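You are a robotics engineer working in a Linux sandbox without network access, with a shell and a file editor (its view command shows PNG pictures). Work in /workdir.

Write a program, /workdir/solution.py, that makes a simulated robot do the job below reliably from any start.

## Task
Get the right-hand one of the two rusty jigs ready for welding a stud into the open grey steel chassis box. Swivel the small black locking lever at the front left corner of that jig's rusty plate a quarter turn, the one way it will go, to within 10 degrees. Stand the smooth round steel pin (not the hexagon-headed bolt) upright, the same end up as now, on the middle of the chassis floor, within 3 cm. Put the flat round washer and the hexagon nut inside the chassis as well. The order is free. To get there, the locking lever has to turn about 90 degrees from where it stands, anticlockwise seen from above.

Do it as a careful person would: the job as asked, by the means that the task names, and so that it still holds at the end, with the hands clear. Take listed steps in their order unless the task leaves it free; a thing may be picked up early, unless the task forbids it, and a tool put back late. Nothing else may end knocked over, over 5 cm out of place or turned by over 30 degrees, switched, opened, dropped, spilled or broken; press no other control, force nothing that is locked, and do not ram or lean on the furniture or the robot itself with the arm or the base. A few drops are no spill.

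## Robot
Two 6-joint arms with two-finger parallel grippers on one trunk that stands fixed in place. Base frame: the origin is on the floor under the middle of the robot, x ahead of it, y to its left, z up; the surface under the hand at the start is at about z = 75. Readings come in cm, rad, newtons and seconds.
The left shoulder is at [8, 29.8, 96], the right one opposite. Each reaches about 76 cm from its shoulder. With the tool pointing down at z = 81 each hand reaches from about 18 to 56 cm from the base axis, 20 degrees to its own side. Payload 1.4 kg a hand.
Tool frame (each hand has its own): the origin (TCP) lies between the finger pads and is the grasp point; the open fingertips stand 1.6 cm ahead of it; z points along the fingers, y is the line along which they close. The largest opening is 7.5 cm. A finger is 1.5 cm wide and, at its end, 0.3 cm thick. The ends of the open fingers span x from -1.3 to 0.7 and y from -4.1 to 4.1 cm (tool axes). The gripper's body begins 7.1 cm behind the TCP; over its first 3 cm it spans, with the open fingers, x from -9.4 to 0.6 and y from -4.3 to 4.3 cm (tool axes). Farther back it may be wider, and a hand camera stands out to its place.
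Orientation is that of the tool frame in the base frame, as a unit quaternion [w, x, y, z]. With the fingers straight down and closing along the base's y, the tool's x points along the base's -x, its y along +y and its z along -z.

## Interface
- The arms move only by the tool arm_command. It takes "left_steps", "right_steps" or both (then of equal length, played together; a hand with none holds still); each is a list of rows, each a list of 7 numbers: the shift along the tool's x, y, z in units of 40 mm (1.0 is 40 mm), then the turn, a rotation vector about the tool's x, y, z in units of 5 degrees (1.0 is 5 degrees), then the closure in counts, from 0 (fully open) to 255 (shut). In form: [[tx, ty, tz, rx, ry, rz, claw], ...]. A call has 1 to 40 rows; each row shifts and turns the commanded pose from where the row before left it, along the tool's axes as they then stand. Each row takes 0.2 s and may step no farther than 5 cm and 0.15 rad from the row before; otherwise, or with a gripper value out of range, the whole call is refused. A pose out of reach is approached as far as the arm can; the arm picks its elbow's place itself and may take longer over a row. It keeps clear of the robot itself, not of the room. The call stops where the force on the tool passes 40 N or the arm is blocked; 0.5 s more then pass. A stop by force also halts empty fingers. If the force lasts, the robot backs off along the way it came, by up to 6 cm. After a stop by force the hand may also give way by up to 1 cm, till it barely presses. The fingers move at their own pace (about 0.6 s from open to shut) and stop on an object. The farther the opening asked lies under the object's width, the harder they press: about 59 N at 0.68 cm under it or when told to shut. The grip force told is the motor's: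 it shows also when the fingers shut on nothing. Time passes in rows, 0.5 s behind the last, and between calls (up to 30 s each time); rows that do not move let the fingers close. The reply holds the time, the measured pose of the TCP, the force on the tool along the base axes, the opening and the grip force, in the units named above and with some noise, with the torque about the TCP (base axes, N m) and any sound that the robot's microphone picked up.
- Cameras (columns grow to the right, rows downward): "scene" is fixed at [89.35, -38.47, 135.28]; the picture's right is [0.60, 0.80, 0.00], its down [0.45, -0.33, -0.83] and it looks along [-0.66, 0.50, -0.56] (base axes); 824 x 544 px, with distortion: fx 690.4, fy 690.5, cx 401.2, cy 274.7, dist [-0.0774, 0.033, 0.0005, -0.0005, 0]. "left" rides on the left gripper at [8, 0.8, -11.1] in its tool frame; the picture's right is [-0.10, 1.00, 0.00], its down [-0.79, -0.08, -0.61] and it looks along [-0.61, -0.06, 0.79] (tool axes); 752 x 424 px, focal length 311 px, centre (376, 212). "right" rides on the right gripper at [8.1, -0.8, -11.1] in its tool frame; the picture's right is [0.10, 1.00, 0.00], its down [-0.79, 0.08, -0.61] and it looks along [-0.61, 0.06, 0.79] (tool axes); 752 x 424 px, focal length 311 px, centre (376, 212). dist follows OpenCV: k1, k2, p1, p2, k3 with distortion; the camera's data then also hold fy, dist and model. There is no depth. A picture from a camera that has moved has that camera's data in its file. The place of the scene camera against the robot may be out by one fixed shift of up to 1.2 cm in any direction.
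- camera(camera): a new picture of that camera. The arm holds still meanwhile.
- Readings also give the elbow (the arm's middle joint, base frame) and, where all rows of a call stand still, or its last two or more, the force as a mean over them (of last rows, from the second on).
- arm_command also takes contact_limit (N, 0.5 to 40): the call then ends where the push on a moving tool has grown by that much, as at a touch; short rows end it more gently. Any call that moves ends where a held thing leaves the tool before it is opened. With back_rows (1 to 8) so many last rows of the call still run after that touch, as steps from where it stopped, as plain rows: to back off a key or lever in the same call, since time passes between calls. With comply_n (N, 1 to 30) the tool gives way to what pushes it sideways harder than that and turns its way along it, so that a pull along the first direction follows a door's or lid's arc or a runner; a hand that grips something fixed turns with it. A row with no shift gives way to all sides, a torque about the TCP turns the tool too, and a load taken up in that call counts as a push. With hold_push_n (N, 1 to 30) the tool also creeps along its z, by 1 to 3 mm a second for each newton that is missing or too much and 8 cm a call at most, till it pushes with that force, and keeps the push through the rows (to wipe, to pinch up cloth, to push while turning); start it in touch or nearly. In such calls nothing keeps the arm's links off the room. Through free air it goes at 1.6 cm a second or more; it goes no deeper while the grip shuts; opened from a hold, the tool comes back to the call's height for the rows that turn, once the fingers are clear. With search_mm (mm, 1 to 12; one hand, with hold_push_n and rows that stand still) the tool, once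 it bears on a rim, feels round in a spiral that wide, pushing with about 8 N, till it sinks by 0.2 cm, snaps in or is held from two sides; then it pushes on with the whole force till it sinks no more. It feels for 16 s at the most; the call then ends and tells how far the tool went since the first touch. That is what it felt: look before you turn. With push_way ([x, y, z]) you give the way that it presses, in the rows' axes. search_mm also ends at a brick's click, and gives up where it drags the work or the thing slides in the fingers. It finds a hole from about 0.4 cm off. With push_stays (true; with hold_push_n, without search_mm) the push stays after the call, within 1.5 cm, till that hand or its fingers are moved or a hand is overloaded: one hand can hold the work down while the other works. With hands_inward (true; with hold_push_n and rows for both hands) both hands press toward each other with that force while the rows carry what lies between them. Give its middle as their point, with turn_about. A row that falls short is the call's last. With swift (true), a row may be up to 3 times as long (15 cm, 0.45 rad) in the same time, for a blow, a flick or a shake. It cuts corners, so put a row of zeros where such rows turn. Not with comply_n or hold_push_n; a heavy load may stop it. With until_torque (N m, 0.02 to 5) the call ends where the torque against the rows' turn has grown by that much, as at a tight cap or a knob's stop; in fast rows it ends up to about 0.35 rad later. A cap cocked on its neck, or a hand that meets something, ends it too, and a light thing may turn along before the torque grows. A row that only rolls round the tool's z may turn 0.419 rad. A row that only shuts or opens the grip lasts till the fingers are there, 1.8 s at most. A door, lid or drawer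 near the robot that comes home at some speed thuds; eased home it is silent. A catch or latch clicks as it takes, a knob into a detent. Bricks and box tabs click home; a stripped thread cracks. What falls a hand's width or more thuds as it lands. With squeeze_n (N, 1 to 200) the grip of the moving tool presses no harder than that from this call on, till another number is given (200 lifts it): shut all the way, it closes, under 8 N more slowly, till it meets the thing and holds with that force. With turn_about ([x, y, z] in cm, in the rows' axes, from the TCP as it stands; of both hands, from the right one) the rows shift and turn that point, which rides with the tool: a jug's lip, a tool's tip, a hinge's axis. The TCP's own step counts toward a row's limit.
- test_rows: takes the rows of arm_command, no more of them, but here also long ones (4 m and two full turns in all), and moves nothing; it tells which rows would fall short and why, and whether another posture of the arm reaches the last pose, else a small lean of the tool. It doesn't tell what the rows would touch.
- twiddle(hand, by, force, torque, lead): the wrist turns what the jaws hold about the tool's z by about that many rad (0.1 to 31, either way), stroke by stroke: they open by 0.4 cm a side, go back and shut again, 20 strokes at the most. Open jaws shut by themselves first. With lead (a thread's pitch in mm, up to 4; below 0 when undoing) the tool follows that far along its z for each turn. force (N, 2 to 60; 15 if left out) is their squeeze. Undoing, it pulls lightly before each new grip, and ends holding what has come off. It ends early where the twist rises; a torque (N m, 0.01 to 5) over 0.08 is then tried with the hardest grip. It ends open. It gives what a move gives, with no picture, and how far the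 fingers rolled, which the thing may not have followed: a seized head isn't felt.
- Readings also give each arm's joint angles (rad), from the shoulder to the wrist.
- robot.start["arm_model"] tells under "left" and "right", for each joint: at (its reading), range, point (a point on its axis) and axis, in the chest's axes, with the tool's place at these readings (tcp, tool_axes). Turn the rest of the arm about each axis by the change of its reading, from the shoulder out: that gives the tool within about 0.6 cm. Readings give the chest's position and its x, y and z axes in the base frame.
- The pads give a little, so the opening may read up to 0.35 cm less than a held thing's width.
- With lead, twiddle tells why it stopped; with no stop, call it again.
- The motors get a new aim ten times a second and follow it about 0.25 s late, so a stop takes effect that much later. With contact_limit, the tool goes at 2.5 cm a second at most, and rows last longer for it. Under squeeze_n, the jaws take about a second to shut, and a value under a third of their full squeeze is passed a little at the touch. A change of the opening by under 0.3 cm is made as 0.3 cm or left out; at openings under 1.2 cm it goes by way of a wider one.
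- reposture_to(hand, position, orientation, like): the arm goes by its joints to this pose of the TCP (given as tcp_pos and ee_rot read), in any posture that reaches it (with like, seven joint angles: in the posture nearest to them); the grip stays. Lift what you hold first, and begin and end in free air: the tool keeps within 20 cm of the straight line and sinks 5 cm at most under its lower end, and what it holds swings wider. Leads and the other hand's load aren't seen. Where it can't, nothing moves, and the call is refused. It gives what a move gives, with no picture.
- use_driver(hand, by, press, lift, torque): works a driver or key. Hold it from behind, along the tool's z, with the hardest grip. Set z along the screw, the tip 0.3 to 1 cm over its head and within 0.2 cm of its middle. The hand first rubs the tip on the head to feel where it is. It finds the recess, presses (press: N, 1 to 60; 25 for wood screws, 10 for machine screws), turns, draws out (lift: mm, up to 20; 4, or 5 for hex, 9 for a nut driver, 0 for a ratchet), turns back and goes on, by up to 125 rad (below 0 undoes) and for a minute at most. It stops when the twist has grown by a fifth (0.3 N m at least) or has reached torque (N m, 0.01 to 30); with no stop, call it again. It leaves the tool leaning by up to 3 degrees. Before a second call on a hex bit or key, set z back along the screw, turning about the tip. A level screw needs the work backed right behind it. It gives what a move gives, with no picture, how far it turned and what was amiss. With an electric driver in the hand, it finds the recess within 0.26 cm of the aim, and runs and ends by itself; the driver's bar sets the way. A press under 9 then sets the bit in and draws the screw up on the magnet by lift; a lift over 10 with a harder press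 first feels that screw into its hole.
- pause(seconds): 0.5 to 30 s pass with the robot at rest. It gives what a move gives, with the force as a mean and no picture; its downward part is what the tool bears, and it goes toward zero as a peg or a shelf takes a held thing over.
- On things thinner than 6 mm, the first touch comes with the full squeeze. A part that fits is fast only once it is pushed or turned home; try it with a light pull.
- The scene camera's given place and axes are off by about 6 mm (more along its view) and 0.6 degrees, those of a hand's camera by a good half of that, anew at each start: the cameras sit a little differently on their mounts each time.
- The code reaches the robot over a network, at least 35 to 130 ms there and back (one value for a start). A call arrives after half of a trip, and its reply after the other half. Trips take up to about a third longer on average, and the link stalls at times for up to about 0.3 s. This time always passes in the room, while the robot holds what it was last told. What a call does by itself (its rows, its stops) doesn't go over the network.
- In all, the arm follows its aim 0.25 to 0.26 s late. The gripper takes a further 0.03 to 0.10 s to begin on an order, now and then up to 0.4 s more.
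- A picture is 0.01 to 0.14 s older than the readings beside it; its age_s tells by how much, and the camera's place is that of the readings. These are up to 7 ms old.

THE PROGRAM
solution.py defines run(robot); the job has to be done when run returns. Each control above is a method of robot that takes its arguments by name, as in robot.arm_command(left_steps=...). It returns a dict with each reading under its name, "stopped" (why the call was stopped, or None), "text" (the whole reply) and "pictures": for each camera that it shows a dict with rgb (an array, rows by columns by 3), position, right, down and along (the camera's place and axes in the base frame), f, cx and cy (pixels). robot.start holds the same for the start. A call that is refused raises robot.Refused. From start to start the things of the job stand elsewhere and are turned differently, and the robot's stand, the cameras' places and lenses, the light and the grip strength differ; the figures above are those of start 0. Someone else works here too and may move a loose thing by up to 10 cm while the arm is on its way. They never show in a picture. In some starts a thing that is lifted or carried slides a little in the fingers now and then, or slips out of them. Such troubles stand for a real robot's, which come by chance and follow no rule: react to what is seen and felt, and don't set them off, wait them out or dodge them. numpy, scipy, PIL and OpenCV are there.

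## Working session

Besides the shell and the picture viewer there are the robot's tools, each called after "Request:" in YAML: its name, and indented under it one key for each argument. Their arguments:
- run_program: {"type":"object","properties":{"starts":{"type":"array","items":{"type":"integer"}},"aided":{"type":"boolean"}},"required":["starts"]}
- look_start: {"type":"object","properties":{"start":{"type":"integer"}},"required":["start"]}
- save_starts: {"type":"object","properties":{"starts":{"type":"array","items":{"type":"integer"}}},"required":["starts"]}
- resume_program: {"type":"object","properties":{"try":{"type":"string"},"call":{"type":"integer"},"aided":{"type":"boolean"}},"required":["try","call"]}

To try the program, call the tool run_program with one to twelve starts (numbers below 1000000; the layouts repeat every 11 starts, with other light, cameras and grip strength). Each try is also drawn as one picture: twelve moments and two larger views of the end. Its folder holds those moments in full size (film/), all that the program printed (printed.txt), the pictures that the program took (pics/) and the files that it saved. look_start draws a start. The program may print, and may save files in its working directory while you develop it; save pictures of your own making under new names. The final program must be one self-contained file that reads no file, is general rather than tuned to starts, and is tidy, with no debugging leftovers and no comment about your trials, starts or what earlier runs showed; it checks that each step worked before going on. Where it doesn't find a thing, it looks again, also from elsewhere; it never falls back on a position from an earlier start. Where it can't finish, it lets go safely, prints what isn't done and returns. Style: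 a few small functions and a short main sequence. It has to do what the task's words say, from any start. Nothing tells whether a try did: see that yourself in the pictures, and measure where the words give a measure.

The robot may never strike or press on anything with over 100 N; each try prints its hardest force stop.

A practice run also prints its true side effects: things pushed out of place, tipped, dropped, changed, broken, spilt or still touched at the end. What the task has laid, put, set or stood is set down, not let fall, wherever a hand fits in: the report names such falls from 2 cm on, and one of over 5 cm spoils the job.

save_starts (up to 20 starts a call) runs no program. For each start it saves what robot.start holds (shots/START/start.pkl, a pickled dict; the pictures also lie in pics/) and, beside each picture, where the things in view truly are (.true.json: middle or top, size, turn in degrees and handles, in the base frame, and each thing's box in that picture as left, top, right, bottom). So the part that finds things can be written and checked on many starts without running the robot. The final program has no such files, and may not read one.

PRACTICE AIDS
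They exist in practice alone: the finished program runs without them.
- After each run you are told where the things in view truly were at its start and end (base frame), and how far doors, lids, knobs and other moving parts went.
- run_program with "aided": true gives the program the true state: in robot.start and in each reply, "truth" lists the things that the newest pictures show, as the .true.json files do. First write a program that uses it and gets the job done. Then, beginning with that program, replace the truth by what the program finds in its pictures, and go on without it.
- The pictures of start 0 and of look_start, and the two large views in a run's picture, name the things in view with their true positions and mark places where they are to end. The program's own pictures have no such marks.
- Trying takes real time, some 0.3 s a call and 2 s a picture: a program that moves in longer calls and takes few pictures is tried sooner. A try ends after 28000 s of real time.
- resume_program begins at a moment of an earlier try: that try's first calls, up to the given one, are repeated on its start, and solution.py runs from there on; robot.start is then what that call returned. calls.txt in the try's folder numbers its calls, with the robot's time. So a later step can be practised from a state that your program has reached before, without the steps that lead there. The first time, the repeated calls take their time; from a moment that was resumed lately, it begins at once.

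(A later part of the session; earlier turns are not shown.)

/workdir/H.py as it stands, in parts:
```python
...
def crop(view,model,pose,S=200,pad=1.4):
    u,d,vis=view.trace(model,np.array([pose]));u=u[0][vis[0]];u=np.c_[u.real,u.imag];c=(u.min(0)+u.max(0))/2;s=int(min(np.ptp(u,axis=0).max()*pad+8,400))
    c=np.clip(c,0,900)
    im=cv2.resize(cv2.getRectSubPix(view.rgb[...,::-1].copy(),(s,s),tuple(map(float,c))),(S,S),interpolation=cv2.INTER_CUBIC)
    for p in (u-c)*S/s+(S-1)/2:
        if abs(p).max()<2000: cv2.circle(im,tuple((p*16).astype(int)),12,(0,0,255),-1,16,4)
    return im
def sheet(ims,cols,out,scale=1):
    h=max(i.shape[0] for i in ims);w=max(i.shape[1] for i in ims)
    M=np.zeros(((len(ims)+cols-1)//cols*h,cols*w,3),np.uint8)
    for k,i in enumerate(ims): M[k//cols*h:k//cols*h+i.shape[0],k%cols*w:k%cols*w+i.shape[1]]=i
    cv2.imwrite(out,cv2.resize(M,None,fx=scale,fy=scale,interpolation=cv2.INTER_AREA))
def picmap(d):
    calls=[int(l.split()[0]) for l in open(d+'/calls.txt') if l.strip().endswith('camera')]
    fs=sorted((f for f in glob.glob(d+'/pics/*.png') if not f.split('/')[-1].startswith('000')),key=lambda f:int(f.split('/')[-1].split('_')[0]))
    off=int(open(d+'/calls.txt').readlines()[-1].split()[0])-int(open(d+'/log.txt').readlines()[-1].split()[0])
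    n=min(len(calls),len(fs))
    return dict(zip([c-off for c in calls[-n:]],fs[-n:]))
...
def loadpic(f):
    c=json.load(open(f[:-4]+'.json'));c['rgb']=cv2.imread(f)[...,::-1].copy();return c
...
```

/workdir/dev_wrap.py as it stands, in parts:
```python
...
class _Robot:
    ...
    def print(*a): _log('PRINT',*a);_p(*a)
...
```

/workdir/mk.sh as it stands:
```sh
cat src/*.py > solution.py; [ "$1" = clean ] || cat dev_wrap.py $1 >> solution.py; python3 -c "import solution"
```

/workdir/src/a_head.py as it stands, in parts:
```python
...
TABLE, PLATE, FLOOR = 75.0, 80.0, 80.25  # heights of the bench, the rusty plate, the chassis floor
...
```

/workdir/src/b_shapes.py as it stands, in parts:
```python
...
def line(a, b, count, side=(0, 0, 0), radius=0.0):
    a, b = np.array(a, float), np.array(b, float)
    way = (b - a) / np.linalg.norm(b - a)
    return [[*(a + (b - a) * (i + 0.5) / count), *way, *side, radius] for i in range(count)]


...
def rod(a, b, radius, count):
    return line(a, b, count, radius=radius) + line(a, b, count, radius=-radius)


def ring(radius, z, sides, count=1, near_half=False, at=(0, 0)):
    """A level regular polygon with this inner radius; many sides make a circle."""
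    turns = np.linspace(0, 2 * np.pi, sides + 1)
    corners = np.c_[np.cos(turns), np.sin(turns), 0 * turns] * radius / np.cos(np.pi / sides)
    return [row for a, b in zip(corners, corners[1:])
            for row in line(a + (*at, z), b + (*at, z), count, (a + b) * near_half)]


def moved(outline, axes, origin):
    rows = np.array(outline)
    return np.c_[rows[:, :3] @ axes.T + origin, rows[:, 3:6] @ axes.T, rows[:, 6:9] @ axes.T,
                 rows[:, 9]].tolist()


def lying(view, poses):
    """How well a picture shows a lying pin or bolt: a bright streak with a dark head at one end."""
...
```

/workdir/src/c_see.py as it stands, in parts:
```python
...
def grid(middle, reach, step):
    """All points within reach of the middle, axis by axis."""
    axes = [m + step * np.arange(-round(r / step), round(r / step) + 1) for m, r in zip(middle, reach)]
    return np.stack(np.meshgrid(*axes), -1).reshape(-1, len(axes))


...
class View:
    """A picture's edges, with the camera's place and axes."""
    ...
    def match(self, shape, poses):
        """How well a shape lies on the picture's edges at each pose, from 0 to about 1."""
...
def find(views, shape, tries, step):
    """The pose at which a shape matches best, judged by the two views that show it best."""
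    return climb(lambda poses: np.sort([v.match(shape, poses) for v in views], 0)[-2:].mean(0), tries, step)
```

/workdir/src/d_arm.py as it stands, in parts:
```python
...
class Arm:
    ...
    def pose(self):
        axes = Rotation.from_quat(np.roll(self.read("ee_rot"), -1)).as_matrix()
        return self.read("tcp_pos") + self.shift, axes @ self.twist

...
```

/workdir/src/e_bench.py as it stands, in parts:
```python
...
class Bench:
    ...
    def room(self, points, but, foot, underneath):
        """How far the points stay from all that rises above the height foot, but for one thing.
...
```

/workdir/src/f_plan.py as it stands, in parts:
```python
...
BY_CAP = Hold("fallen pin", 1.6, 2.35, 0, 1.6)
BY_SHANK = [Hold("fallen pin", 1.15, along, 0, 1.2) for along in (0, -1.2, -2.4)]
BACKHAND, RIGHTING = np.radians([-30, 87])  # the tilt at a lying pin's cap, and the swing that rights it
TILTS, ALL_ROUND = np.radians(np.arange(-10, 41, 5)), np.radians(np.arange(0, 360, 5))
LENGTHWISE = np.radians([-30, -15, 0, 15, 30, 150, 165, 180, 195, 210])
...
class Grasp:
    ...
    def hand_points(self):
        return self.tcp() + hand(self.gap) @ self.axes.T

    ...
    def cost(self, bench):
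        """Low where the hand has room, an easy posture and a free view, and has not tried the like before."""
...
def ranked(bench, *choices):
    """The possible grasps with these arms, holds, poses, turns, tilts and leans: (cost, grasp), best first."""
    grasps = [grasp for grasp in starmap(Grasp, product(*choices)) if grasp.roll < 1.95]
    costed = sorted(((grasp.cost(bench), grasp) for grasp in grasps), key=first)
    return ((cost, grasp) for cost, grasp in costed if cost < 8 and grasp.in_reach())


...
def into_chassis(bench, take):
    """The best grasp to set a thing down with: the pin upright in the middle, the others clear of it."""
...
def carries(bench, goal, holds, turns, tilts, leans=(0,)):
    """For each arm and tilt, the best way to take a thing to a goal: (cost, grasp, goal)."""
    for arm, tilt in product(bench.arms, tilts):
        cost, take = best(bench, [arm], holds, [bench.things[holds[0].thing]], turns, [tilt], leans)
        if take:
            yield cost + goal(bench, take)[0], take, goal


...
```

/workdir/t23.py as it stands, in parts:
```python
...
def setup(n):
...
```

```bash
cd /workdir; sh mk.sh; cat t23.py; time python3 t23.py; cat t26.py; cat H.py; ls runs
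```

```text
from H import *
import H,t16
rng=np.random.default_rng(1)
import json
class R: pass
def setup(n):
    st=pickle.load(open(f'shots/{n}/start.pkl','rb'));r=R();r.start=st;r.camera=lambda camera:st
    tr=[]
    for f in glob.glob(f'shots/{n}/pics/*.true.json'):
        d=json.load(open(f));tr+=d if isinstance(d,list) else d['things']
    tr=[t for t in tr if t.get('centre',[0,0])[1]>-60]
    T=truthposes(tr)
    b=Bench(r);arms=b.arms;b.jig=T['jig'];b.chassis=T['chassis'];b.lever=b.jig+(0,0,0,np.pi/2);b.things={k:T[k] for k in BULK if k in T}
    if n==9: b.things.setdefault('pin',np.array([20.3,0,75,0]))
    return arms,b,T
def show(c,g,b): return 'none' if g is None else '%s c%.1f at(%.0f,%.0f) yaw%.0f t%.0f room%.1f'%(g.arm.side[0],c,*(g.pose-b.jig)[:2],np.angle(np.exp(1j*(g.pose[3]+g.turn)),1),np.degrees(g.tilt),g.room(b,g.hand_points()))
if __name__=='__main__':
  for n in (0,1,2,3,4,6,7,8,9,10):
    arms,b,T=setup(n)
    for name in ('pin','nut','washer'):
        if name not in b.things: continue
        t0=time.time();t,goal=plan(b,name);c,g=into_chassis(b,t) if goal else (0,None)
        print(n,name,show(t.cost(b),t,b),'->',show(c,g,b),'%.0fs'%(time.time()-t0))
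        if g: b.things[name]=g.pose
0 pin l c1.5 at(-6,-3) yaw-57 t20 room1.1 -> l c1.4 at(15,-14) yaw-35 t20 room3.4 8s
0 nut l c1.0 at(-8,9) yaw-67 t15 room1.9 -> l c1.5 at(12,-7) yaw0 t15 room1.8 4s
0 washer l c1.1 at(-6,23) yaw-90 t0 room2.0 -> l c2.2 at(12,-3) yaw0 t9 room0.7 8s
1 pin r c2.9 at(-4,-11) yaw86 t10 room0.6 -> r c1.2 at(15,-14) yaw30 t10 room2.7 8s
1 nut r c0.9 at(-9,-20) yaw65 t5 room1.7 -> r c1.3 at(12,-21) yaw0 t9 room1.5 4s
1 washer l c1.2 at(-1,20) yaw87 t5 room2.1 -> l c1.6 at(12,-7) yaw-5 t9 room1.4 8s
2 pin r c1.4 at(-6,-21) yaw58 t15 room1.1 -> r c1.3 at(15,-14) yaw35 t15 room3.1 9s
2 nut r c1.3 at(-7,-15) yaw87 t15 room1.8 -> r c1.4 at(12,-21) yaw0 t15 room1.8 4s
2 washer l c2.0 at(4,19) yaw88 t0 room0.7 -> l c1.5 at(12,-7) yaw-5 t9 room1.4 4s
3 pin r c2.2 at(-3,-12) yaw-0 t10 room0.7 -> r c1.2 at(15,-14) yaw30 t10 room2.7 8s
3 nut r c1.3 at(-7,3) yaw94 t-5 room1.9 -> r c1.3 at(12,-21) yaw0 t9 room1.5 4s
3 washer l c0.7 at(-8,16) yaw-32 t-5 room2.0 -> l c1.6 at(12,-7) yaw-5 t9 room1.4 6s
4 pin r c2.2 at(-3,-24) yaw12 t10 room0.6 -> r c1.2 at(15,-14) yaw30 t10 room2.7 7s
4 nut r c1.2 at(-10,7) yaw62 t0 room2.1 -> r c1.3 at(12,-21) yaw0 t9 room1.5 4s
4 washer l c1.3 at(-5,12) yaw-10 t5 room0.9 -> l c1.6 at(12,-7) yaw-5 t9 room1.4 6s
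6 pin l c1.2 at(-7,2) yaw-80 t20 room2.2 -> l c1.4 at(15,-14) yaw-35 t20 room3.4 10s
6 nut l c1.1 at(-8,8) yaw53 t5 room1.9 -> l c1.5 at(12,-7) yaw0 t9 room1.5 6s
6 washer l c0.8 at(-9,16) yaw14 t-10 room1.9 -> l c2.2 at(12,-3) yaw0 t9 room0.7 8s
7 pin r c3.2 at(-2,-19) yaw-0 t20 room0.5 -> r c1.4 at(18,-12) yaw30 t20 room3.8 11s
7 nut r c2.3 at(-5,-2) yaw142 t-5 room0.9 -> r c1.4 at(18,-20) yaw20 t9 room1.4 4s
7 washer l c0.7 at(-8,18) yaw-55 t0 room2.2 -> l c1.7 at(14,-6) yaw20 t9 room1.4 6s
8 pin l c1.3 at(-5,7) yaw-38 t20 room1.2 -> l c1.4 at(15,-14) yaw-35 t20 room3.4 10s
8 nut l c0.8 at(-9,12) yaw-98 t0 room3.7 -> l c1.5 at(12,-7) yaw0 t9 room1.5 5s
8 washer l c0.8 at(3,21) yaw5 t0 room1.6 -> l c2.2 at(12,-3) yaw0 t9 room0.7 9s
9 pin r c0.9 at(-10,-16) yaw34 t-10 room1.6 -> r c1.4 at(15,-14) yaw85 t-10 room2.4 7s
9 nut r c3.1 at(-5,10) yaw92 t0 room0.4 -> r c1.2 at(12,-21) yaw0 t9 room1.5 4s
9 washer l c0.6 at(3,23) yaw-10 t0 room2.2 -> l c1.6 at(12,-7) yaw-5 t9 room1.4 7s
10 pin r c1.3 at(-5,-4) yaw107 t5 room1.4 -> r c1.0 at(15,-14) yaw30 t5 room2.3 5s
10 nut r c1.2 at(-7,8) yaw71 t0 room1.3 -> r c1.3 at(12,-21) yaw0 t9 room1.5 4s
10 washer l c0.8 at(-5,22) yaw-67 t0 room2.1 -> l c1.5 at(12,-7) yaw-5 t9 room1.4 5s
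from t23 import *
arms,b,T=setup(2);b.things={}
for y in (-30,-16,-3,9):
  q=b.jig+(-3,y,-5,0);b.things['nut']=q
  for a in arms:
    print(y,a.side,end=': ')
    for t in (20,30,40,50,60):
        g=Grasp(a,UPRIGHT['nut'],q,0,np.radians(t));j=a.solve(g.tcp(),g.axes,-9)
        print(t,'r%.1f'%g.room(b,g.outline()),None if j is None else j[[1,3,4,5]],end=' ')
    print()
import glob,pickle,time,sys
exec(''.join(open(f).read()+'\n' for f in sorted(glob.glob('/workdir/src/*.py'))))
np.set_printoptions(precision=2,suppress=True,linewidth=200)
def truthposes(truth):
    T={t['name']:t for t in truth[::-1]};o={}
    if 'locking lever' in T: p=T['locking lever']['pivot'];o['jig']=np.array([p[0],p[1],80,0.])
    for n,k in (('steel chassis','chassis'),('stop pin','pin'),('nut','nut'),('washer','washer'),('bolt','bolt')):
        if n in T:
            t=T[n];c=t['centre'];o[k]=np.array([c[0],c[1],t['foot_top_z'][0],np.radians(t.get('yaw',0)+(90 if k=='chassis' else 0))])
    return o
def full(view,items):
    im=view.rgb[...,::-1].copy()
    for model,pose in items:
        u,d,vis=view.trace(model,np.array([pose]))
        for p in u[0][vis[0]]:
            if abs(p)<2000: cv2.circle(im,(int(p.real*16),int(p.imag*16)),14,(0,0,255),-1,16,4)
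    return im
def crop(view,model,pose,S=200,pad=1.4):
    u,d,vis=view.trace(model,np.array([pose]));u=u[0][vis[0]];u=np.c_[u.real,u.imag];c=(u.min(0)+u.max(0))/2;s=int(min(np.ptp(u,axis=0).max()*pad+8,400))
    c=np.clip(c,0,900)
    im=cv2.resize(cv2.getRectSubPix(view.rgb[...,::-1].copy(),(s,s),tuple(map(float,c))),(S,S),interpolation=cv2.INTER_CUBIC)
    for p in (u-c)*S/s+(S-1)/2:
        if abs(p).max()<2000: cv2.circle(im,tuple((p*16).astype(int)),12,(0,0,255),-1,16,4)
    return im
def sheet(ims,cols,out,scale=1):
    h=max(i.shape[0] for i in ims);w=max(i.shape[1] for i in ims)
    M=np.zeros(((len(ims)+cols-1)//cols*h,cols*w,3),np.uint8)
    for k,i in enumerate(ims): M[k//cols*h:k//cols*h+i.shape[0],k%cols*w:k%cols*w+i.shape[1]]=i
    cv2.imwrite(out,cv2.resize(M,None,fx=scale,fy=scale,interpolation=cv2.INTER_AREA))
def picmap(d):
    calls=[int(l.split()[0]) for l in open(d+'/calls.txt') if l.strip().endswith('camera')]
    fs=sorted((f for f in glob.glob(d+'/pics/*.png') if not f.split('/')[-1].startswith('000')),key=lambda f:int(f.split('/')[-1].split('_')[0]))
    off=int(open(d+'/calls.txt').readlines()[-1].split()[0])-int(open(d+'/log.txt').readlines()[-1].split()[0])
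    n=min(len(calls),len(fs))
    return dict(zip([c-off for c in calls[-n:]],fs[-n:]))
import json
def loadpic(f):
    c=json.load(open(f[:-4]+'.json'));c['rgb']=cv2.imread(f)[...,::-1].copy();return c
def surveys(d,limit=99):
    V,J=pickle.load(open(d+'/finds.pkl','rb'));M=picmap(d);k=0
    for n,name,_,r,vs in V:
        if name=='CHASSIS': ch=r[0]
        if name=='HANDLE' and len(vs)>1:
            views=[]
            for c,pl,ax in vs:
                v=View(loadpic(M[c]));v.axes=ax;v.level(0.0,'scene' not in M[c]);v.place,v.axes=pl,ax;views.append(v)
            b=Bench.__new__(Bench);b.jig=r[0]*(1,1,1,0);b.chassis=ch;b.lever=r[0]
            yield n,b,views
            k+=1
            if k>=limit: return
002_start2
003_start0
003_start2
004_start1
004_start4
004_start7
004_start8
004_start9
005_start0
006_start1
006_start3
006_start6
007_start6
008_start0
008_start1
008_start10
008_start2
008_start3
008_start4
008_start6
008_start7
008_start8
008_start9
009_start9
010_start9
011_start2
012_start2
013_start2
014_start6
015_start100
015_start101
015_start106
015_start107
015_start108
015_start109
016_start107
017_start107
018_start101
018_start107
018_start109
018_start110
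018_start111
018_start112
019_start2
020_start112
021_start112
022_start109
real	3m16.302s
user	3m10.742s
sys	0m0.612s
```

```bash
cd /workdir; cat t24.py; grep -E "PLAN|PRINT|TRUTH stop|TEXT|find pin|find fallen" runs/022_start109/log.txt | cut -c1-220 | head -70
```

```text
from t23 import *
from multiprocessing import Pool
def job(n):
    arms,b,T=setup(n);p=b.things.pop('pin');out=[];rng=np.random.default_rng(n)
    for yaw in np.arange(0,6.2,np.pi/4)+rng.uniform(-.4,.4):
        q=np.r_[p[:2]+rng.normal(0,.7,2)+2*np.array([np.cos(yaw),np.sin(yaw)]),75,yaw]
        if (q-b.jig)[0]<-10.8: continue
        b.things['fallen pin']=q;t0=time.time();tl=np.radians(np.arange(-20,41,10))
        c,g=best(b,arms,BY_SHANK+[BY_CAP],[q],np.radians([-30,-15,0,15,30,150,165,180,195,210]),tl,[-.4,-.2,0,.2,.4])
        out.append('%s %s'%(np.r_[(q-b.jig)[:2],np.degrees(yaw)].round().astype(int),'none' if g is None else 'c%.1f r%.1f l%.1f'%(c,g.room(b,g.outline()),g.axes[2,1])))
    return '%d %.0fs '%(n,time.time()-t0)+' | '.join(out)
with Pool(2) as P:
    for o in P.map(job,(0,1,2,3,4,6,7,8,9,10)): print(o)
  1 TRUTH stop pin {'centre': [27.0, 5.0, 75.7], 'size': [1.9, 1.6, 5.8], 'yaw': 121.0, 'tilt': 87, 'foot_top_z': [74.4, 77.1]}
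 25 find pin [ 31.81 -23.21  80.09   0.77] 0.29 [0.35 0.01 0.1  0.01 0.07 0.24 0.01]
 43 find pin [49.7  26.24 74.98  0.84] 0.33 [0.01 0.3  0.03 0.05 0.02 0.01 0.05 0.04 0.36 0.03 0.03 0.06 0.03]
 43 find fallen pin [27.44  5.6  74.84  0.64] 0.96 [ 0.24 -1.76  0.95  0.28 -1.76 -1.76  0.12 -1.76 -1.76 -1.76 -1.76  0.65  0.96]
 43 find fallen pin [23.18 -6.12 74.74  1.57] 0.75 [ 0.09 -1.76  0.42  0.5  -1.76 -1.76 -1.76 -1.76 -1.76 -0.76  0.72  0.41  0.78]
 43 PLAN right fallen pin a0.0 b0.4 at [-2.4  -1.89 -5.16  0.64] yaw90 turn54 tilt0 lean-0.5 room1.1 cost 2.0 -> None
 48 find fallen pin [27.43  5.61 74.35  0.62] 1.01 
 52 find fallen pin [27.25  5.59 74.46  0.63] 0.98 
 64 TRUTH stop pin {'centre': [27.0, 4.9, 75.7], 'size': [1.9, 1.6, 5.8], 'yaw': 121.0, 'tilt': 87, 'foot_top_z': [74.4, 77.1]}
 79 find pin [50.15 29.89 79.92 -0.09] 0.3 [0.05 0.35 0.02 0.25 0.03 0.01 0.02]
 97 find pin [ 39.96 -11.18  80.17   0.84] 0.38 [0.08 0.31 0.03 0.04 0.02 0.06 0.03 0.01 0.45 0.04 0.02 0.03 0.02]
 97 find fallen pin [27.51  5.33 74.79  0.63] 1.0 [ 0.48 -1.76  0.99 -1.76 -1.76 -1.76 -1.76 -1.76 -1.76 -0.31 -1.76 -1.76  1.  ]
 97 PLAN right pin a0.0 b0.0 at [ 10.13 -18.54   0.17   0.84] yaw-7 turn305 tilt0 lean0.0 room1.2 cost 1.5 -> right pin a0.0 b0.0 at [ 14.72 -13.9    0.25   0.  ] yaw30 turn30 tilt0 lean0.0 room1.8
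102 find pin [ 40.63 -12.19  79.53   1.08] 0.21 
102 PRINT the pin is no longer where it was
125 find pin [49.   13.32 79.92 -0.08] 0.29 [0.25 0.33 0.01 0.01 0.02 0.01 0.05]
143 find pin [ 31.96 -23.68  79.97   0.79] 0.39 [0.39 0.05 0.08 0.03 0.03 0.13 0.01 0.01 0.01 0.02 0.01 0.03 0.38]
143 find fallen pin [27.4   5.13 74.99  0.64] 0.98 [ 0.69 -0.04  0.97 -0.1  -1.76 -1.76 -0.09 -1.76 -0.27  0.69 -1.76  0.67  0.98]
143 PLAN right pin a0.0 b0.0 at [  2.12 -30.83  -0.03   0.79] yaw-15 turn300 tilt25 lean0.0 room1.1 cost 1.6 -> right pin a0.0 b0.0 at [ 14.71 -13.89   0.25   0.  ] yaw30 turn30 tilt25 lean0.0 room3.4
149 find pin [ 31.61 -24.46  79.97   1.07] 0.37 
149 PRINT the pin is no longer where it was
172 find pin [ 31.8  -23.3   80.09   0.61] 0.37 [0.39 0.02 0.36 0.05 0.08 0.18 0.01]
190 find pin [ 31.8  -23.3   80.09   0.61] 0.37 [0.39 0.02 0.36 0.06 0.08 0.18 0.01 0.01 0.01 0.01 0.05 0.07 0.24]
190 find fallen pin [27.43  5.2  74.85  0.64] 0.96 [ 0.57 -1.76  0.96 -1.76 -1.76 -1.76 -1.76 -1.76 -1.76  0.36 -1.76 -1.2   0.97]
190 find fallen pin [23.09 -6.51 74.99  1.58] 0.78 [ 0.6   0.56  0.53  0.65  0.26 -1.76 -1.76 -1.76  0.67  0.76  0.81  0.64  0.59]
190 PLAN left fallen pin a0.0 b0.4 at [-2.4  -1.99 -5.15  0.64] yaw-90 turn233 tilt20 lean0.5 room0.9 cost 2.4 -> None
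195 find fallen pin [27.23  3.97 74.37  0.62] 0.91 
197 find fallen pin [27.71  3.38 73.94  0.62] 0.86 
205 TEXT left hand out of reach, approached as far as the arm can: row 8 (row 8: the arm would meet the robot's body; short by 0.3 cm and 0.0 rad)
206 TEXT left hand out of reach, approached as far as the arm can: row 1 (row 1: the arm would meet the robot's body; short by 1.0 cm and 0.017 rad)
206 PRINT the left arm was stopped: out of reach
209 TEXT left hand out of reach, approached as far as the arm can: row 19 (row 19: joint 4 at its end (1 is at the shoulder); short by 0.6 cm and 0.035 rad)
209 PRINT the left arm was stopped: out of reach
217 TRUTH stop pin {'centre': [26.2, 7.0, 75.7], 'size': [1.9, 1.6, 5.8], 'yaw': 82.0, 'tilt': 87, 'foot_top_z': [74.4, 77.1]}
232 find pin [ 31.84 -23.27  80.05  -0.27] 0.3 [0.33 0.01 0.04 0.01 0.04 0.27 0.01]
250 find pin [ 46.35 -24.06  79.95   1.11] 0.31 [0.01 0.03 0.04 0.34 0.11 0.01 0.01 0.01 0.01 0.04 0.04 0.28 0.03]
250 find fallen pin [26.33  7.07 75.05 -0.06] 0.97 [ 0.85  0.9   0.16 -1.76 -1.76 -1.76  0.36  0.7   0.95  0.98 -1.76 -1.76  0.02]
250 find fallen pin [23.09 -6.05 75.33  1.58] 0.75 [ 0.73  0.59  0.5   0.37  0.23 -1.76 -1.76 -1.76 -1.76  0.69  0.5   0.44  0.76]
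250 PLAN left fallen pin a0.0 b1.7 at [-3.58 -0.39 -4.95 -0.06] yaw-90 turn273 tilt10 lean0.5 room1.0 cost 0.8 -> None
255 find fallen pin [26.5   7.07 75.08 -0.08] 0.95 
257 find fallen pin [26.32  7.02 75.13 -0.13] 1.01 
```

```bash
cd /workdir; for d in runs/008* runs/015* runs/018*; do echo $d; grep -E "TRUTH stop" $d/log.txt | cut -c1-200 | awk '{print}' | head -12 | cut -c1-150 | tail -n +1 | awk 'NR<=1||/75\.[0-9]*, 76/||/80\.[0-9]*, 8[12]/' ; done; grep -h "find pin" runs/018*/log.txt runs/021*/log.txt | awk 'NF>12{print $0}' | cut -c1-140 | sort -k8 | head -40
```

```text
runs/008_start0
  8 TRUTH stop pin {'centre': [29.0, 9.2, 77.9], 'size': [1.9, 1.6, 5.8], 'yaw': 123.0, 'tilt': 0, 'foot_top_z': [75.0, 80.8]}
runs/008_start1
  8 TRUTH stop pin {'centre': [31.2, -4.1, 77.9], 'size': [1.9, 1.6, 5.8], 'yaw': 66.0, 'tilt': 0, 'foot_top_z': [75.0, 80.8]}
runs/008_start10
  8 TRUTH stop pin {'centre': [24.4, 3.7, 77.9], 'size': [1.9, 1.6, 5.8], 'yaw': 47.0, 'tilt': 0, 'foot_top_z': [75.0, 80.8]}
runs/008_start2
  8 TRUTH stop pin {'centre': [28.5, -8.9, 77.9], 'size': [1.9, 1.6, 5.8], 'yaw': -62.0, 'tilt': 0, 'foot_top_z': [75.0, 80.8]}
runs/008_start3
  8 TRUTH stop pin {'centre': [32.1, -5.0, 77.9], 'size': [1.9, 1.6, 5.8], 'yaw': 115.0, 'tilt': 0, 'foot_top_z': [75.0, 80.8]}
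runs/008_start4
  8 TRUTH stop pin {'centre': [31.5, -17.1, 77.9], 'size': [1.9, 1.6, 5.8], 'yaw': -53.0, 'tilt': 0, 'foot_top_z': [75.0, 80.8]}
runs/008_start6
  8 TRUTH stop pin {'centre': [28.0, 14.7, 77.9], 'size': [1.9, 1.6, 5.8], 'yaw': 160.0, 'tilt': 0, 'foot_top_z': [75.0, 80.8]}
runs/008_start7
  8 TRUTH stop pin {'centre': [32.6, -11.9, 77.9], 'size': [1.9, 1.6, 5.8], 'yaw': 155.0, 'tilt': 0, 'foot_top_z': [75.0, 80.8]}
runs/008_start8
  8 TRUTH stop pin {'centre': [29.5, 19.5, 77.9], 'size': [1.9, 1.6, 5.8], 'yaw': 22.0, 'tilt': 0, 'foot_top_z': [75.0, 80.8]}
runs/008_start9
  8 TRUTH stop pin {'centre': [20.3, -13.8, 77.9], 'size': [1.9, 1.6, 5.8], 'yaw': 94.0, 'tilt': 0, 'foot_top_z': [75.0, 80.8]}
runs/015_start100
  8 TRUTH stop pin {'centre': [31.2, -4.1, 77.9], 'size': [1.9, 1.6, 5.8], 'yaw': 66.0, 'tilt': 0, 'foot_top_z': [75.0, 80.8]}
runs/015_start101
  8 TRUTH stop pin {'centre': [28.5, -8.9, 77.9], 'size': [1.9, 1.6, 5.8], 'yaw': -62.0, 'tilt': 0, 'foot_top_z': [75.0, 80.8]}
runs/015_start106
  8 TRUTH stop pin {'centre': [32.6, -11.9, 77.9], 'size': [1.9, 1.6, 5.8], 'yaw': 155.0, 'tilt': 0, 'foot_top_z': [75.0, 80.8]}
runs/015_start107
  8 TRUTH stop pin {'centre': [29.5, 19.5, 77.9], 'size': [1.9, 1.6, 5.8], 'yaw': 22.0, 'tilt': 0, 'foot_top_z': [75.0, 80.8]}
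runs/015_start108
  8 TRUTH stop pin {'centre': [20.3, -13.8, 77.9], 'size': [1.9, 1.6, 5.8], 'yaw': 94.0, 'tilt': 0, 'foot_top_z': [75.0, 80.8]}
runs/015_start109
  8 TRUTH stop pin {'centre': [24.4, 3.7, 77.9], 'size': [1.9, 1.6, 5.8], 'yaw': 47.0, 'tilt': 0, 'foot_top_z': [75.0, 80.8]}
runs/018_start101
  8 TRUTH stop pin {'centre': [28.5, -8.9, 77.9], 'size': [1.9, 1.6, 5.8], 'yaw': -62.0, 'tilt': 0, 'foot_top_z': [75.0, 80.8]}
runs/018_start107
  8 TRUTH stop pin {'centre': [29.5, 19.5, 77.9], 'size': [1.9, 1.6, 5.8], 'yaw': 22.0, 'tilt': 0, 'foot_top_z': [75.0, 80.8]}
runs/018_start109
  8 TRUTH stop pin {'centre': [24.4, 3.7, 77.9], 'size': [1.9, 1.6, 5.8], 'yaw': 47.0, 'tilt': 0, 'foot_top_z': [75.0, 80.8]}
runs/018_start110
  8 TRUTH stop pin {'centre': [29.0, 9.2, 77.9], 'size': [1.9, 1.6, 5.8], 'yaw': 123.0, 'tilt': 0, 'foot_top_z': [75.0, 80.8]}
runs/018_start111
  8 TRUTH stop pin {'centre': [31.2, -4.1, 77.9], 'size': [1.9, 1.6, 5.8], 'yaw': 66.0, 'tilt': 0, 'foot_top_z': [75.0, 80.8]}
runs/018_start112
  8 TRUTH stop pin {'centre': [28.5, -8.9, 77.9], 'size': [1.9, 1.6, 5.8], 'yaw': -62.0, 'tilt': 0, 'foot_top_z': [75.0, 80.8]}
 23 find pin [28.64 -8.59 74.91  0.  ] 0.85 [0.54 0.56 0.86 0.84 0.73 0.03 0.01]
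206 find pin [50.05 -6.56 80.12  0.25] 0.54 [0.34 0.01 0.61 0.02 0.35 0.48 0.22]
266 find pin [49.95 -6.63 80.16  0.22] 0.59 [0.04 0.05 0.38 0.01 0.18 0.45 0.73]
 74 find pin [50.07 -6.57 80.15  0.24] 0.6 [0.05 0.01 0.32 0.01 0.07 0.53 0.67]
306 find pin [49.69 -1.28 80.23  0.63] 0.61 [0.17 0.01 0.47 0.02 0.71 0.52 0.21]
136 find pin [49.75 -1.41 80.21  0.42] 0.61 [0.28 0.01 0.5  0.01 0.37 0.41 0.71]
254 find pin [49.61 -1.51 80.29  0.52] 0.61 [0.37 0.04 0.56 0.03 0.42 0.3  0.66]
 80 find pin [48.89 -1.33 80.19 -0.38] 0.63 [0.03 0.01 0.33 0.01 0.62 0.47 0.64]
 75 find pin [49.55 -1.45 80.33  0.51] 0.63 [0.04 0.01 0.45 0.01 0.61 0.4  0.64]
115 find pin [49.85 -0.96 80.19  0.48] 0.63 [0.3  0.01 0.61 0.01 0.65 0.11 0.31]
195 find pin [49.49 -1.47 80.25  0.47] 0.63 [0.31 0.02 0.13 0.05 0.64 0.43 0.63]
384 find pin [49.74 -1.04 80.16 -0.48] 0.64 [0.01 0.01 0.56 0.02 0.68 0.43 0.6 ]
191 find pin [49.85 -1.09 80.18 -0.49] 0.64 [0.2  0.01 0.6  0.01 0.67 0.4  0.5 ]
 43 find pin [49.82 -0.98 80.23  0.59] 0.64 [0.22 0.01 0.61 0.03 0.67 0.45 0.43 0.14 0.13 0.01 0.02 0.42 0.02]
 25 find pin [49.82 -0.97 80.23 -0.46] 0.64 [0.22 0.01 0.62 0.03 0.66 0.45 0.42]
407 find pin [49.92 -0.92 80.22  0.63] 0.64 [0.26 0.02 0.58 0.02 0.66 0.23 0.62]
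145 find pin [49.89 -0.68 80.25  0.59] 0.66 [0.29 0.02 0.6  0.01 0.64 0.51 0.69]
214 find pin [49.77 -1.15 80.18 -0.46] 0.67 [0.08 0.02 0.51 0.02 0.66 0.4  0.67]
476 find pin [49.82 -1.11 80.19  0.59] 0.67 [0.17 0.01 0.62 0.03 0.67 0.26 0.66]
 84 find pin [49.76 -1.08 80.18  0.55] 0.67 [0.23 0.01 0.6  0.01 0.67 0.38 0.67]
143 find pin [50.16 -6.53 80.14  0.29] 0.68 [0.01 0.02 0.48 0.03 0.07 0.65 0.7 ]
 72 find pin [44.62 -6.45 80.24  0.53] 0.68 [0.02 0.39 0.63 0.04 0.74 0.45 0.54]
453 find pin [49.82 -0.85 80.24  0.57] 0.68 [0.23 0.04 0.66 0.13 0.61 0.4  0.7 ]
104 find pin [49.61 -1.23 80.23  1.66] 0.68 [0.24 0.01 0.4  0.03 0.72 0.51 0.63]
277 find pin [49.84 -0.95 80.2   0.59] 0.68 [0.25 0.04 0.61 0.05 0.67 0.28 0.68]
430 find pin [49.86 -0.71 80.26  0.59] 0.68 [0.28 0.01 0.55 0.08 0.65 0.44 0.72]
361 find pin [49.87 -0.94 80.19  0.58] 0.68 [0.28 0.02 0.61 0.08 0.68 0.31 0.68]
 99 find pin [44.66 -6.52 80.25  0.46] 0.69 [0.02 0.34 0.55 0.01 0.72 0.66 0.29]
 74 find pin [49.65 -1.4  80.22  0.63] 0.69 [0.04 0.03 0.37 0.01 0.71 0.52 0.67]
266 find pin [48.78 -1.64 80.15  0.59] 0.69 [0.2  0.06 0.27 0.03 0.65 0.46 0.74]
176 find pin [49.77 -0.88 80.29  0.57] 0.69 [0.25 0.03 0.67 0.02 0.53 0.3  0.71]
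168 find pin [49.89 -0.82 80.25  0.58] 0.69 [0.26 0.01 0.6  0.08 0.65 0.58 0.74]
205 find pin [48.79 -1.78 80.21  0.59] 0.7 [0.11 0.1  0.1  0.02 0.65 0.49 0.75]
338 find pin [49.88 -0.79 80.24  0.59] 0.7 [0.25 0.01 0.59 0.03 0.63 0.44 0.77]
122 find pin [49.86 -0.76 80.25  0.57] 0.7 [0.29 0.02 0.52 0.05 0.66 0.5  0.74]
275 find pin [44.54 -6.49 80.19  1.56] 0.71 [0.01 0.36 0.67 0.01 0.74 0.45 0.36]
242 find pin [49.66 -1.25 80.21  0.58] 0.72 [0.2  0.02 0.43 0.09 0.72 0.53 0.72]
216 find pin [44.6  -6.73 80.19  0.47] 0.74 [0.01 0.15 0.74 0.02 0.73 0.54 0.67]
186 find pin [49.69 -1.21 80.24  0.58] 0.74 [0.22 0.01 0.41 0.01 0.72 0.37 0.75]
 23 find pin [28.45  9.31 75.05  1.19] 0.74 [0.83 0.51 0.65 0.55 0.51 0.01 0.42]
```

```bash
cd /workdir; cat > t27.py <<'E'
from t23 import *
def sh(g,b): return 'none' if g is None else '%s a%.1f at %s yaw%.0f turn%.0f tilt%.0f lean%.1f room%.1f c%.1f'%(g.arm.side,g.hold.along,g.pose-b.jig,np.angle(np.exp(1j*(g.pose[3]+g.turn)),1),np.degrees(g.turn),np.degrees(g.tilt),g.lean,g.room(b,g.hand_points()),g.cost(b))
if __name__=='__main__':
    arms,b,T=setup(10);b.things.pop('pin');b.things['fallen pin']=b.jig+(-2.7,-2.3,-5,0.63)
    t0=time.time()
    ways = [*carries(b, into_chassis, [BY_CAP], [0], BACKHAND + np.radians([-5, 0, 5])),
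                *carries(b, into_the_open, BY_SHANK, LENGTHWISE, TILTS[::2], (-0.4, -0.2, 0, 0.2, 0.4))]
    print(time.time()-t0)
    for c,t,g in ways: print('%.1f'%c,sh(t,b),'->',sh(g(b,t)[1],b))
    spots = [b.jig + (-7, y, TABLE - PLATE, way * np.pi / 2) for y in range(-30, 24, 3) for way in (1, -1)]
    for later, again in ranked(b, b.arms, [BY_CAP], spots, [0], [BACKHAND]): print('%.1f'%later,sh(again,b),'->',sh(into_chassis(b,again)[1],b))
E
python3 t27.py; cat fl.py; python3 fl.py runs/022_start109 48 52 195 197 255 257
```

```text
3.7626724243164062
11.2 left a0.0 at [-2.7  -2.3  -5.    0.63] yaw-129 turn195 tilt0 lean0.2 room-0.2 c7.5 -> left a0.0 at [-7.   18.   -5.   -1.57] yaw90 turn180 tilt0 lean0.0 room1.2 c1.3
9.8 left a-1.2 at [-2.7  -2.3  -5.    0.63] yaw-114 turn210 tilt10 lean0.2 room0.2 c4.8 -> left a-1.2 at [-7.   18.   -5.   -1.57] yaw90 turn180 tilt10 lean0.0 room0.5 c2.5
11.2 left a-2.4 at [-2.7  -2.3  -5.    0.63] yaw-114 turn210 tilt20 lean0.2 room0.4 c4.3 -> left a-2.4 at [ -7.   -24.    -5.     1.57] yaw-90 turn180 tilt20 lean0.0 room0.3 c3.6
14.3 left a-2.4 at [-2.7  -2.3  -5.    0.63] yaw-144 turn180 tilt30 lean0.4 room-0.0 c7.8 -> left a-2.4 at [ -7.   -30.    -5.     1.57] yaw-90 turn180 tilt30 lean0.0 room1.3 c2.1
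13.6 right a-2.4 at [-2.7  -2.3  -5.    0.63] yaw66 turn30 tilt-10 lean-0.4 room-0.1 c7.3 -> right a-2.4 at [ -7.   -24.    -5.     1.57] yaw90 turn0 tilt-10 lean0.0 room0.3 c3.1
13.8 right a-2.4 at [-2.7  -2.3  -5.    0.63] yaw66 turn30 tilt10 lean-0.2 room-0.2 c7.5 -> right a-2.4 at [ -7.   -24.    -5.     1.57] yaw90 turn0 tilt10 lean0.0 room0.3 c3.1
11.4 right a-1.2 at [-2.7  -2.3  -5.    0.63] yaw66 turn30 tilt20 lean-0.2 room0.1 c5.5 -> right a-1.2 at [ -7.   -30.    -5.     1.57] yaw90 turn0 tilt20 lean0.0 room1.2 c1.4
13.7 right a0.0 at [-2.7  -2.3  -5.    0.63] yaw66 turn30 tilt30 lean-0.2 room-0.1 c7.9 -> right a0.0 at [ -7.   -30.    -5.     1.57] yaw90 turn0 tilt30 lean0.0 room1.8 c1.3
1.5 left a2.4 at [-7.   18.   -5.   -1.57] yaw-90 turn0 tilt-30 lean0.0 room1.5 c1.5 -> left a0.0 at [ 14.7  -13.8    0.25   0.  ] yaw0 turn0 tilt57 lean0.0 room2.1 c2.3
1.8 left a2.4 at [-7.   15.   -5.   -1.57] yaw-90 turn0 tilt-30 lean0.0 room1.0 c1.8 -> left a0.0 at [ 14.7  -13.8    0.25   0.  ] yaw0 turn0 tilt57 lean0.0 room2.1 c2.3
2.2 right a2.4 at [ -7.   -24.    -5.     1.57] yaw90 turn0 tilt-30 lean0.0 room0.7 c2.2 -> right a0.0 at [ 14.7  -13.8    0.25   0.  ] yaw5 turn5 tilt57 lean0.0 room1.9 c2.1
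3.2 left a2.4 at [-7.   12.   -5.   -1.57] yaw-90 turn0 tilt-30 lean0.0 room0.4 c3.2 -> left a0.0 at [ 14.7  -13.8    0.25   0.  ] yaw0 turn0 tilt57 lean0.0 room2.1 c2.3
3.4 right a2.4 at [ -7.   -30.    -5.     1.57] yaw90 turn0 tilt-30 lean0.0 room0.3 c3.4 -> right a0.0 at [ 14.7  -13.8    0.25   0.  ] yaw5 turn5 tilt57 lean0.0 room1.9 c2.1
3.9 left a2.4 at [-7.   21.   -5.   -1.57] yaw-90 turn0 tilt-30 lean0.0 room0.2 c3.9 -> left a0.0 at [ 14.7  -13.8    0.25   0.  ] yaw0 turn0 tilt57 lean0.0 room2.1 c2.3
from H import *
ims=[]
for n in sys.argv[1:]:
    if '/' in n: d=n;M=picmap(d);continue
    im=cv2.imread(M[int(n)]);cv2.putText(im,d.split('/')[1]+' '+n,(4,14),0,.5,(0,255,255));ims.append(im if im.shape[0]>500 else im[:300])
sheet(ims,min(2,len(ims)),'v/m.png')
```

View /workdir/v/m.png

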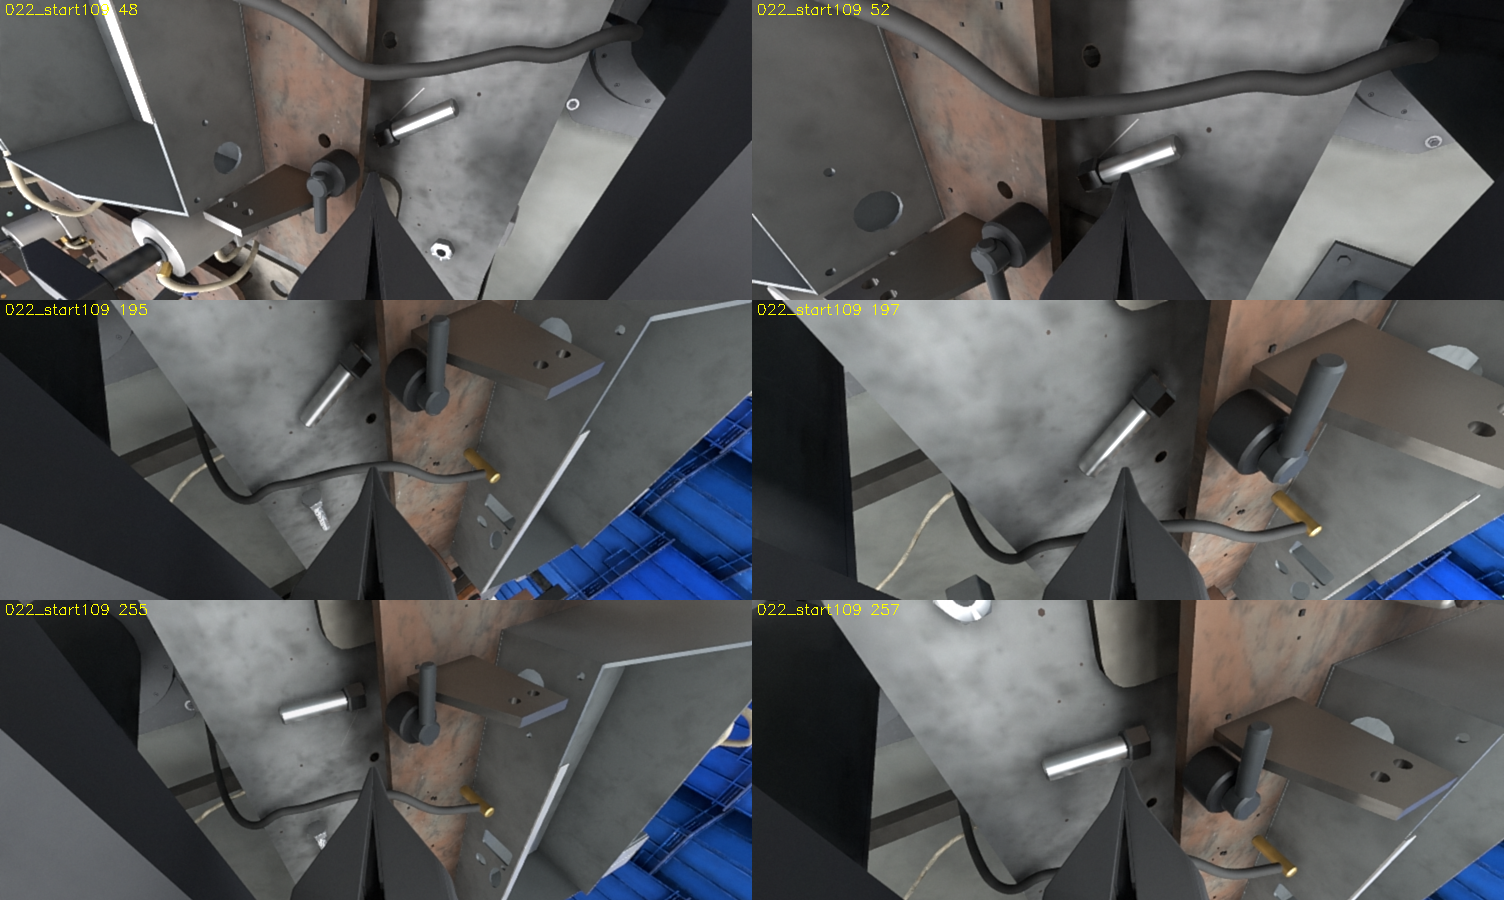

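```bash
cd /workdir; cat > t28.py <<'E'
from H import *
def hexcap(x0,x1):
    return rod((x0,0,0.8),(x1,0,0.8),0.85,3)
def upring(x,r,z,n=12,side=0):
    A=np.array([[0,0,1],[0,1,0],[-1,0,0.]])
    return moved(ring(r,0,n),A,(x,0,z))
FP=[rod((-2.8,0,0.58),(1.6,0,0.78),0.575,10), line((-2.9,-.35,.55),(-2.9,.35,.55),3)+line((1.85,-.45,1.05),(1.85,.45,1.05),3)+hexcap(1.9,2.9)]
d='runs/022_start109';V,J=pickle.load(open(d+'/finds.pkl','rb'));M=picmap(d);ims=[]
for n,name,_,r,vs in V:
    if name=='fallen pin' and len(vs)==1:
        c,pl,ax=vs[0];v=View(loadpic(M[c]));v.place,v.axes=pl,ax
        for rise in (0,):
          for S in (lying,FP,lambda v,p:(lying(v,p)+v.match(FP,p))/2):
            p,m=find([v],S,grid(r[0]*(1,1,0,1)+(0,0,75,0),(1.5,1.5,rise,.3),.15),(.1,.1,rise/3,.1));print(n,p,round(m,2));ims.append(crop(v,sum(FP,[]),p,240))
sheet(ims,6,'v/m.png')
E
python3 t28.py; grep -E "^ *(4[3-9]|5[0-2]|19[0-7]|25[0-7]) (align|look)" runs/022_start109/log.txt
```

```text
48 [27.37  5.49 75.    0.63] 1.0
48 [27.41  5.25 75.    0.62] 0.42
48 [27.25  5.4  75.    0.63] 0.67
52 [26.94  5.24 75.    0.62] 0.96
52 [27.26  5.12 75.    0.65] 0.51
52 [27.14  5.31 75.    0.62] 0.68
195 [27.04  4.43 75.    0.61] 0.89
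195 [26.5   4.96 75.    0.72] 0.52
195 [27.01  4.5  75.    0.62] 0.59
197 [27.32  4.53 75.    0.62] 0.81
197 [26.47  5.1  75.    0.63] 0.61
197 [27.12  4.44 75.    0.63] 0.57
255 [26.53  7.02 75.   -0.08] 0.95
255 [26.42  7.27 75.   -0.12] 0.48
255 [26.38  7.02 75.   -0.02] 0.64
257 [26.35  6.92 75.   -0.13] 1.0
257 [26.44  7.02 75.   -0.05] 0.57
257 [26.4   7.03 75.   -0.06] 0.77
 45 align [ 0.36 -0.12 -0.69] 0.4
 45 look right tcp [25.47  5.34 93.46] shift [ 0.46 -1.26 -0.85] twist [-3.25  2.13 -2.07]
 48 align [ 0.32 -0.14 -0.15] 0.26
 48 look right tcp [25.26  5.3  85.13] shift [ 0.78 -1.4  -1.  ] twist [-2.77  2.2  -2.15]
 52 align [-0.08 -0.21  0.13] 0.19
 52 look right tcp [25.64  5.21 78.83] shift [ 0.7  -1.61 -0.87] twist [-3.19  2.12 -2.37]
192 align [ 0.12  0.04 -0.28] 0.35
192 look left tcp [25.08  5.34 94.15] shift [ 0.39  0.47 -0.4 ] twist [0.3  1.54 0.84]
195 align [ 0.19  0.14 -0.06] 0.38
195 look left tcp [24.98  5.76 85.15] shift [ 0.58  0.62 -0.46] twist [0.11 1.56 0.79]
197 align [ 0.16 -0.06 -0.05] 0.29
197 look left tcp [25.56  4.18 78.9 ] shift [ 0.75  0.55 -0.51] twist [0.01 1.61 0.84]
252 align [ 0.11  0.06 -0.33] 0.43
252 look left tcp [25.34  7.24 94.01] shift [ 0.39  0.67 -0.38] twist [-0.02  1.34  1.03]
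255 align [0.24 0.2  0.04] 0.44
255 look left tcp [25.01  7.59 85.79] shift [ 0.63  0.88 -0.34] twist [-0.14  1.72  0.91]
257 align [ 0.05 -0.16 -0.1 ] 0.24
257 look left tcp [26.12  7.27 79.46] shift [ 0.68  0.72 -0.44] twist [-0.01  1.4   1.05]
```

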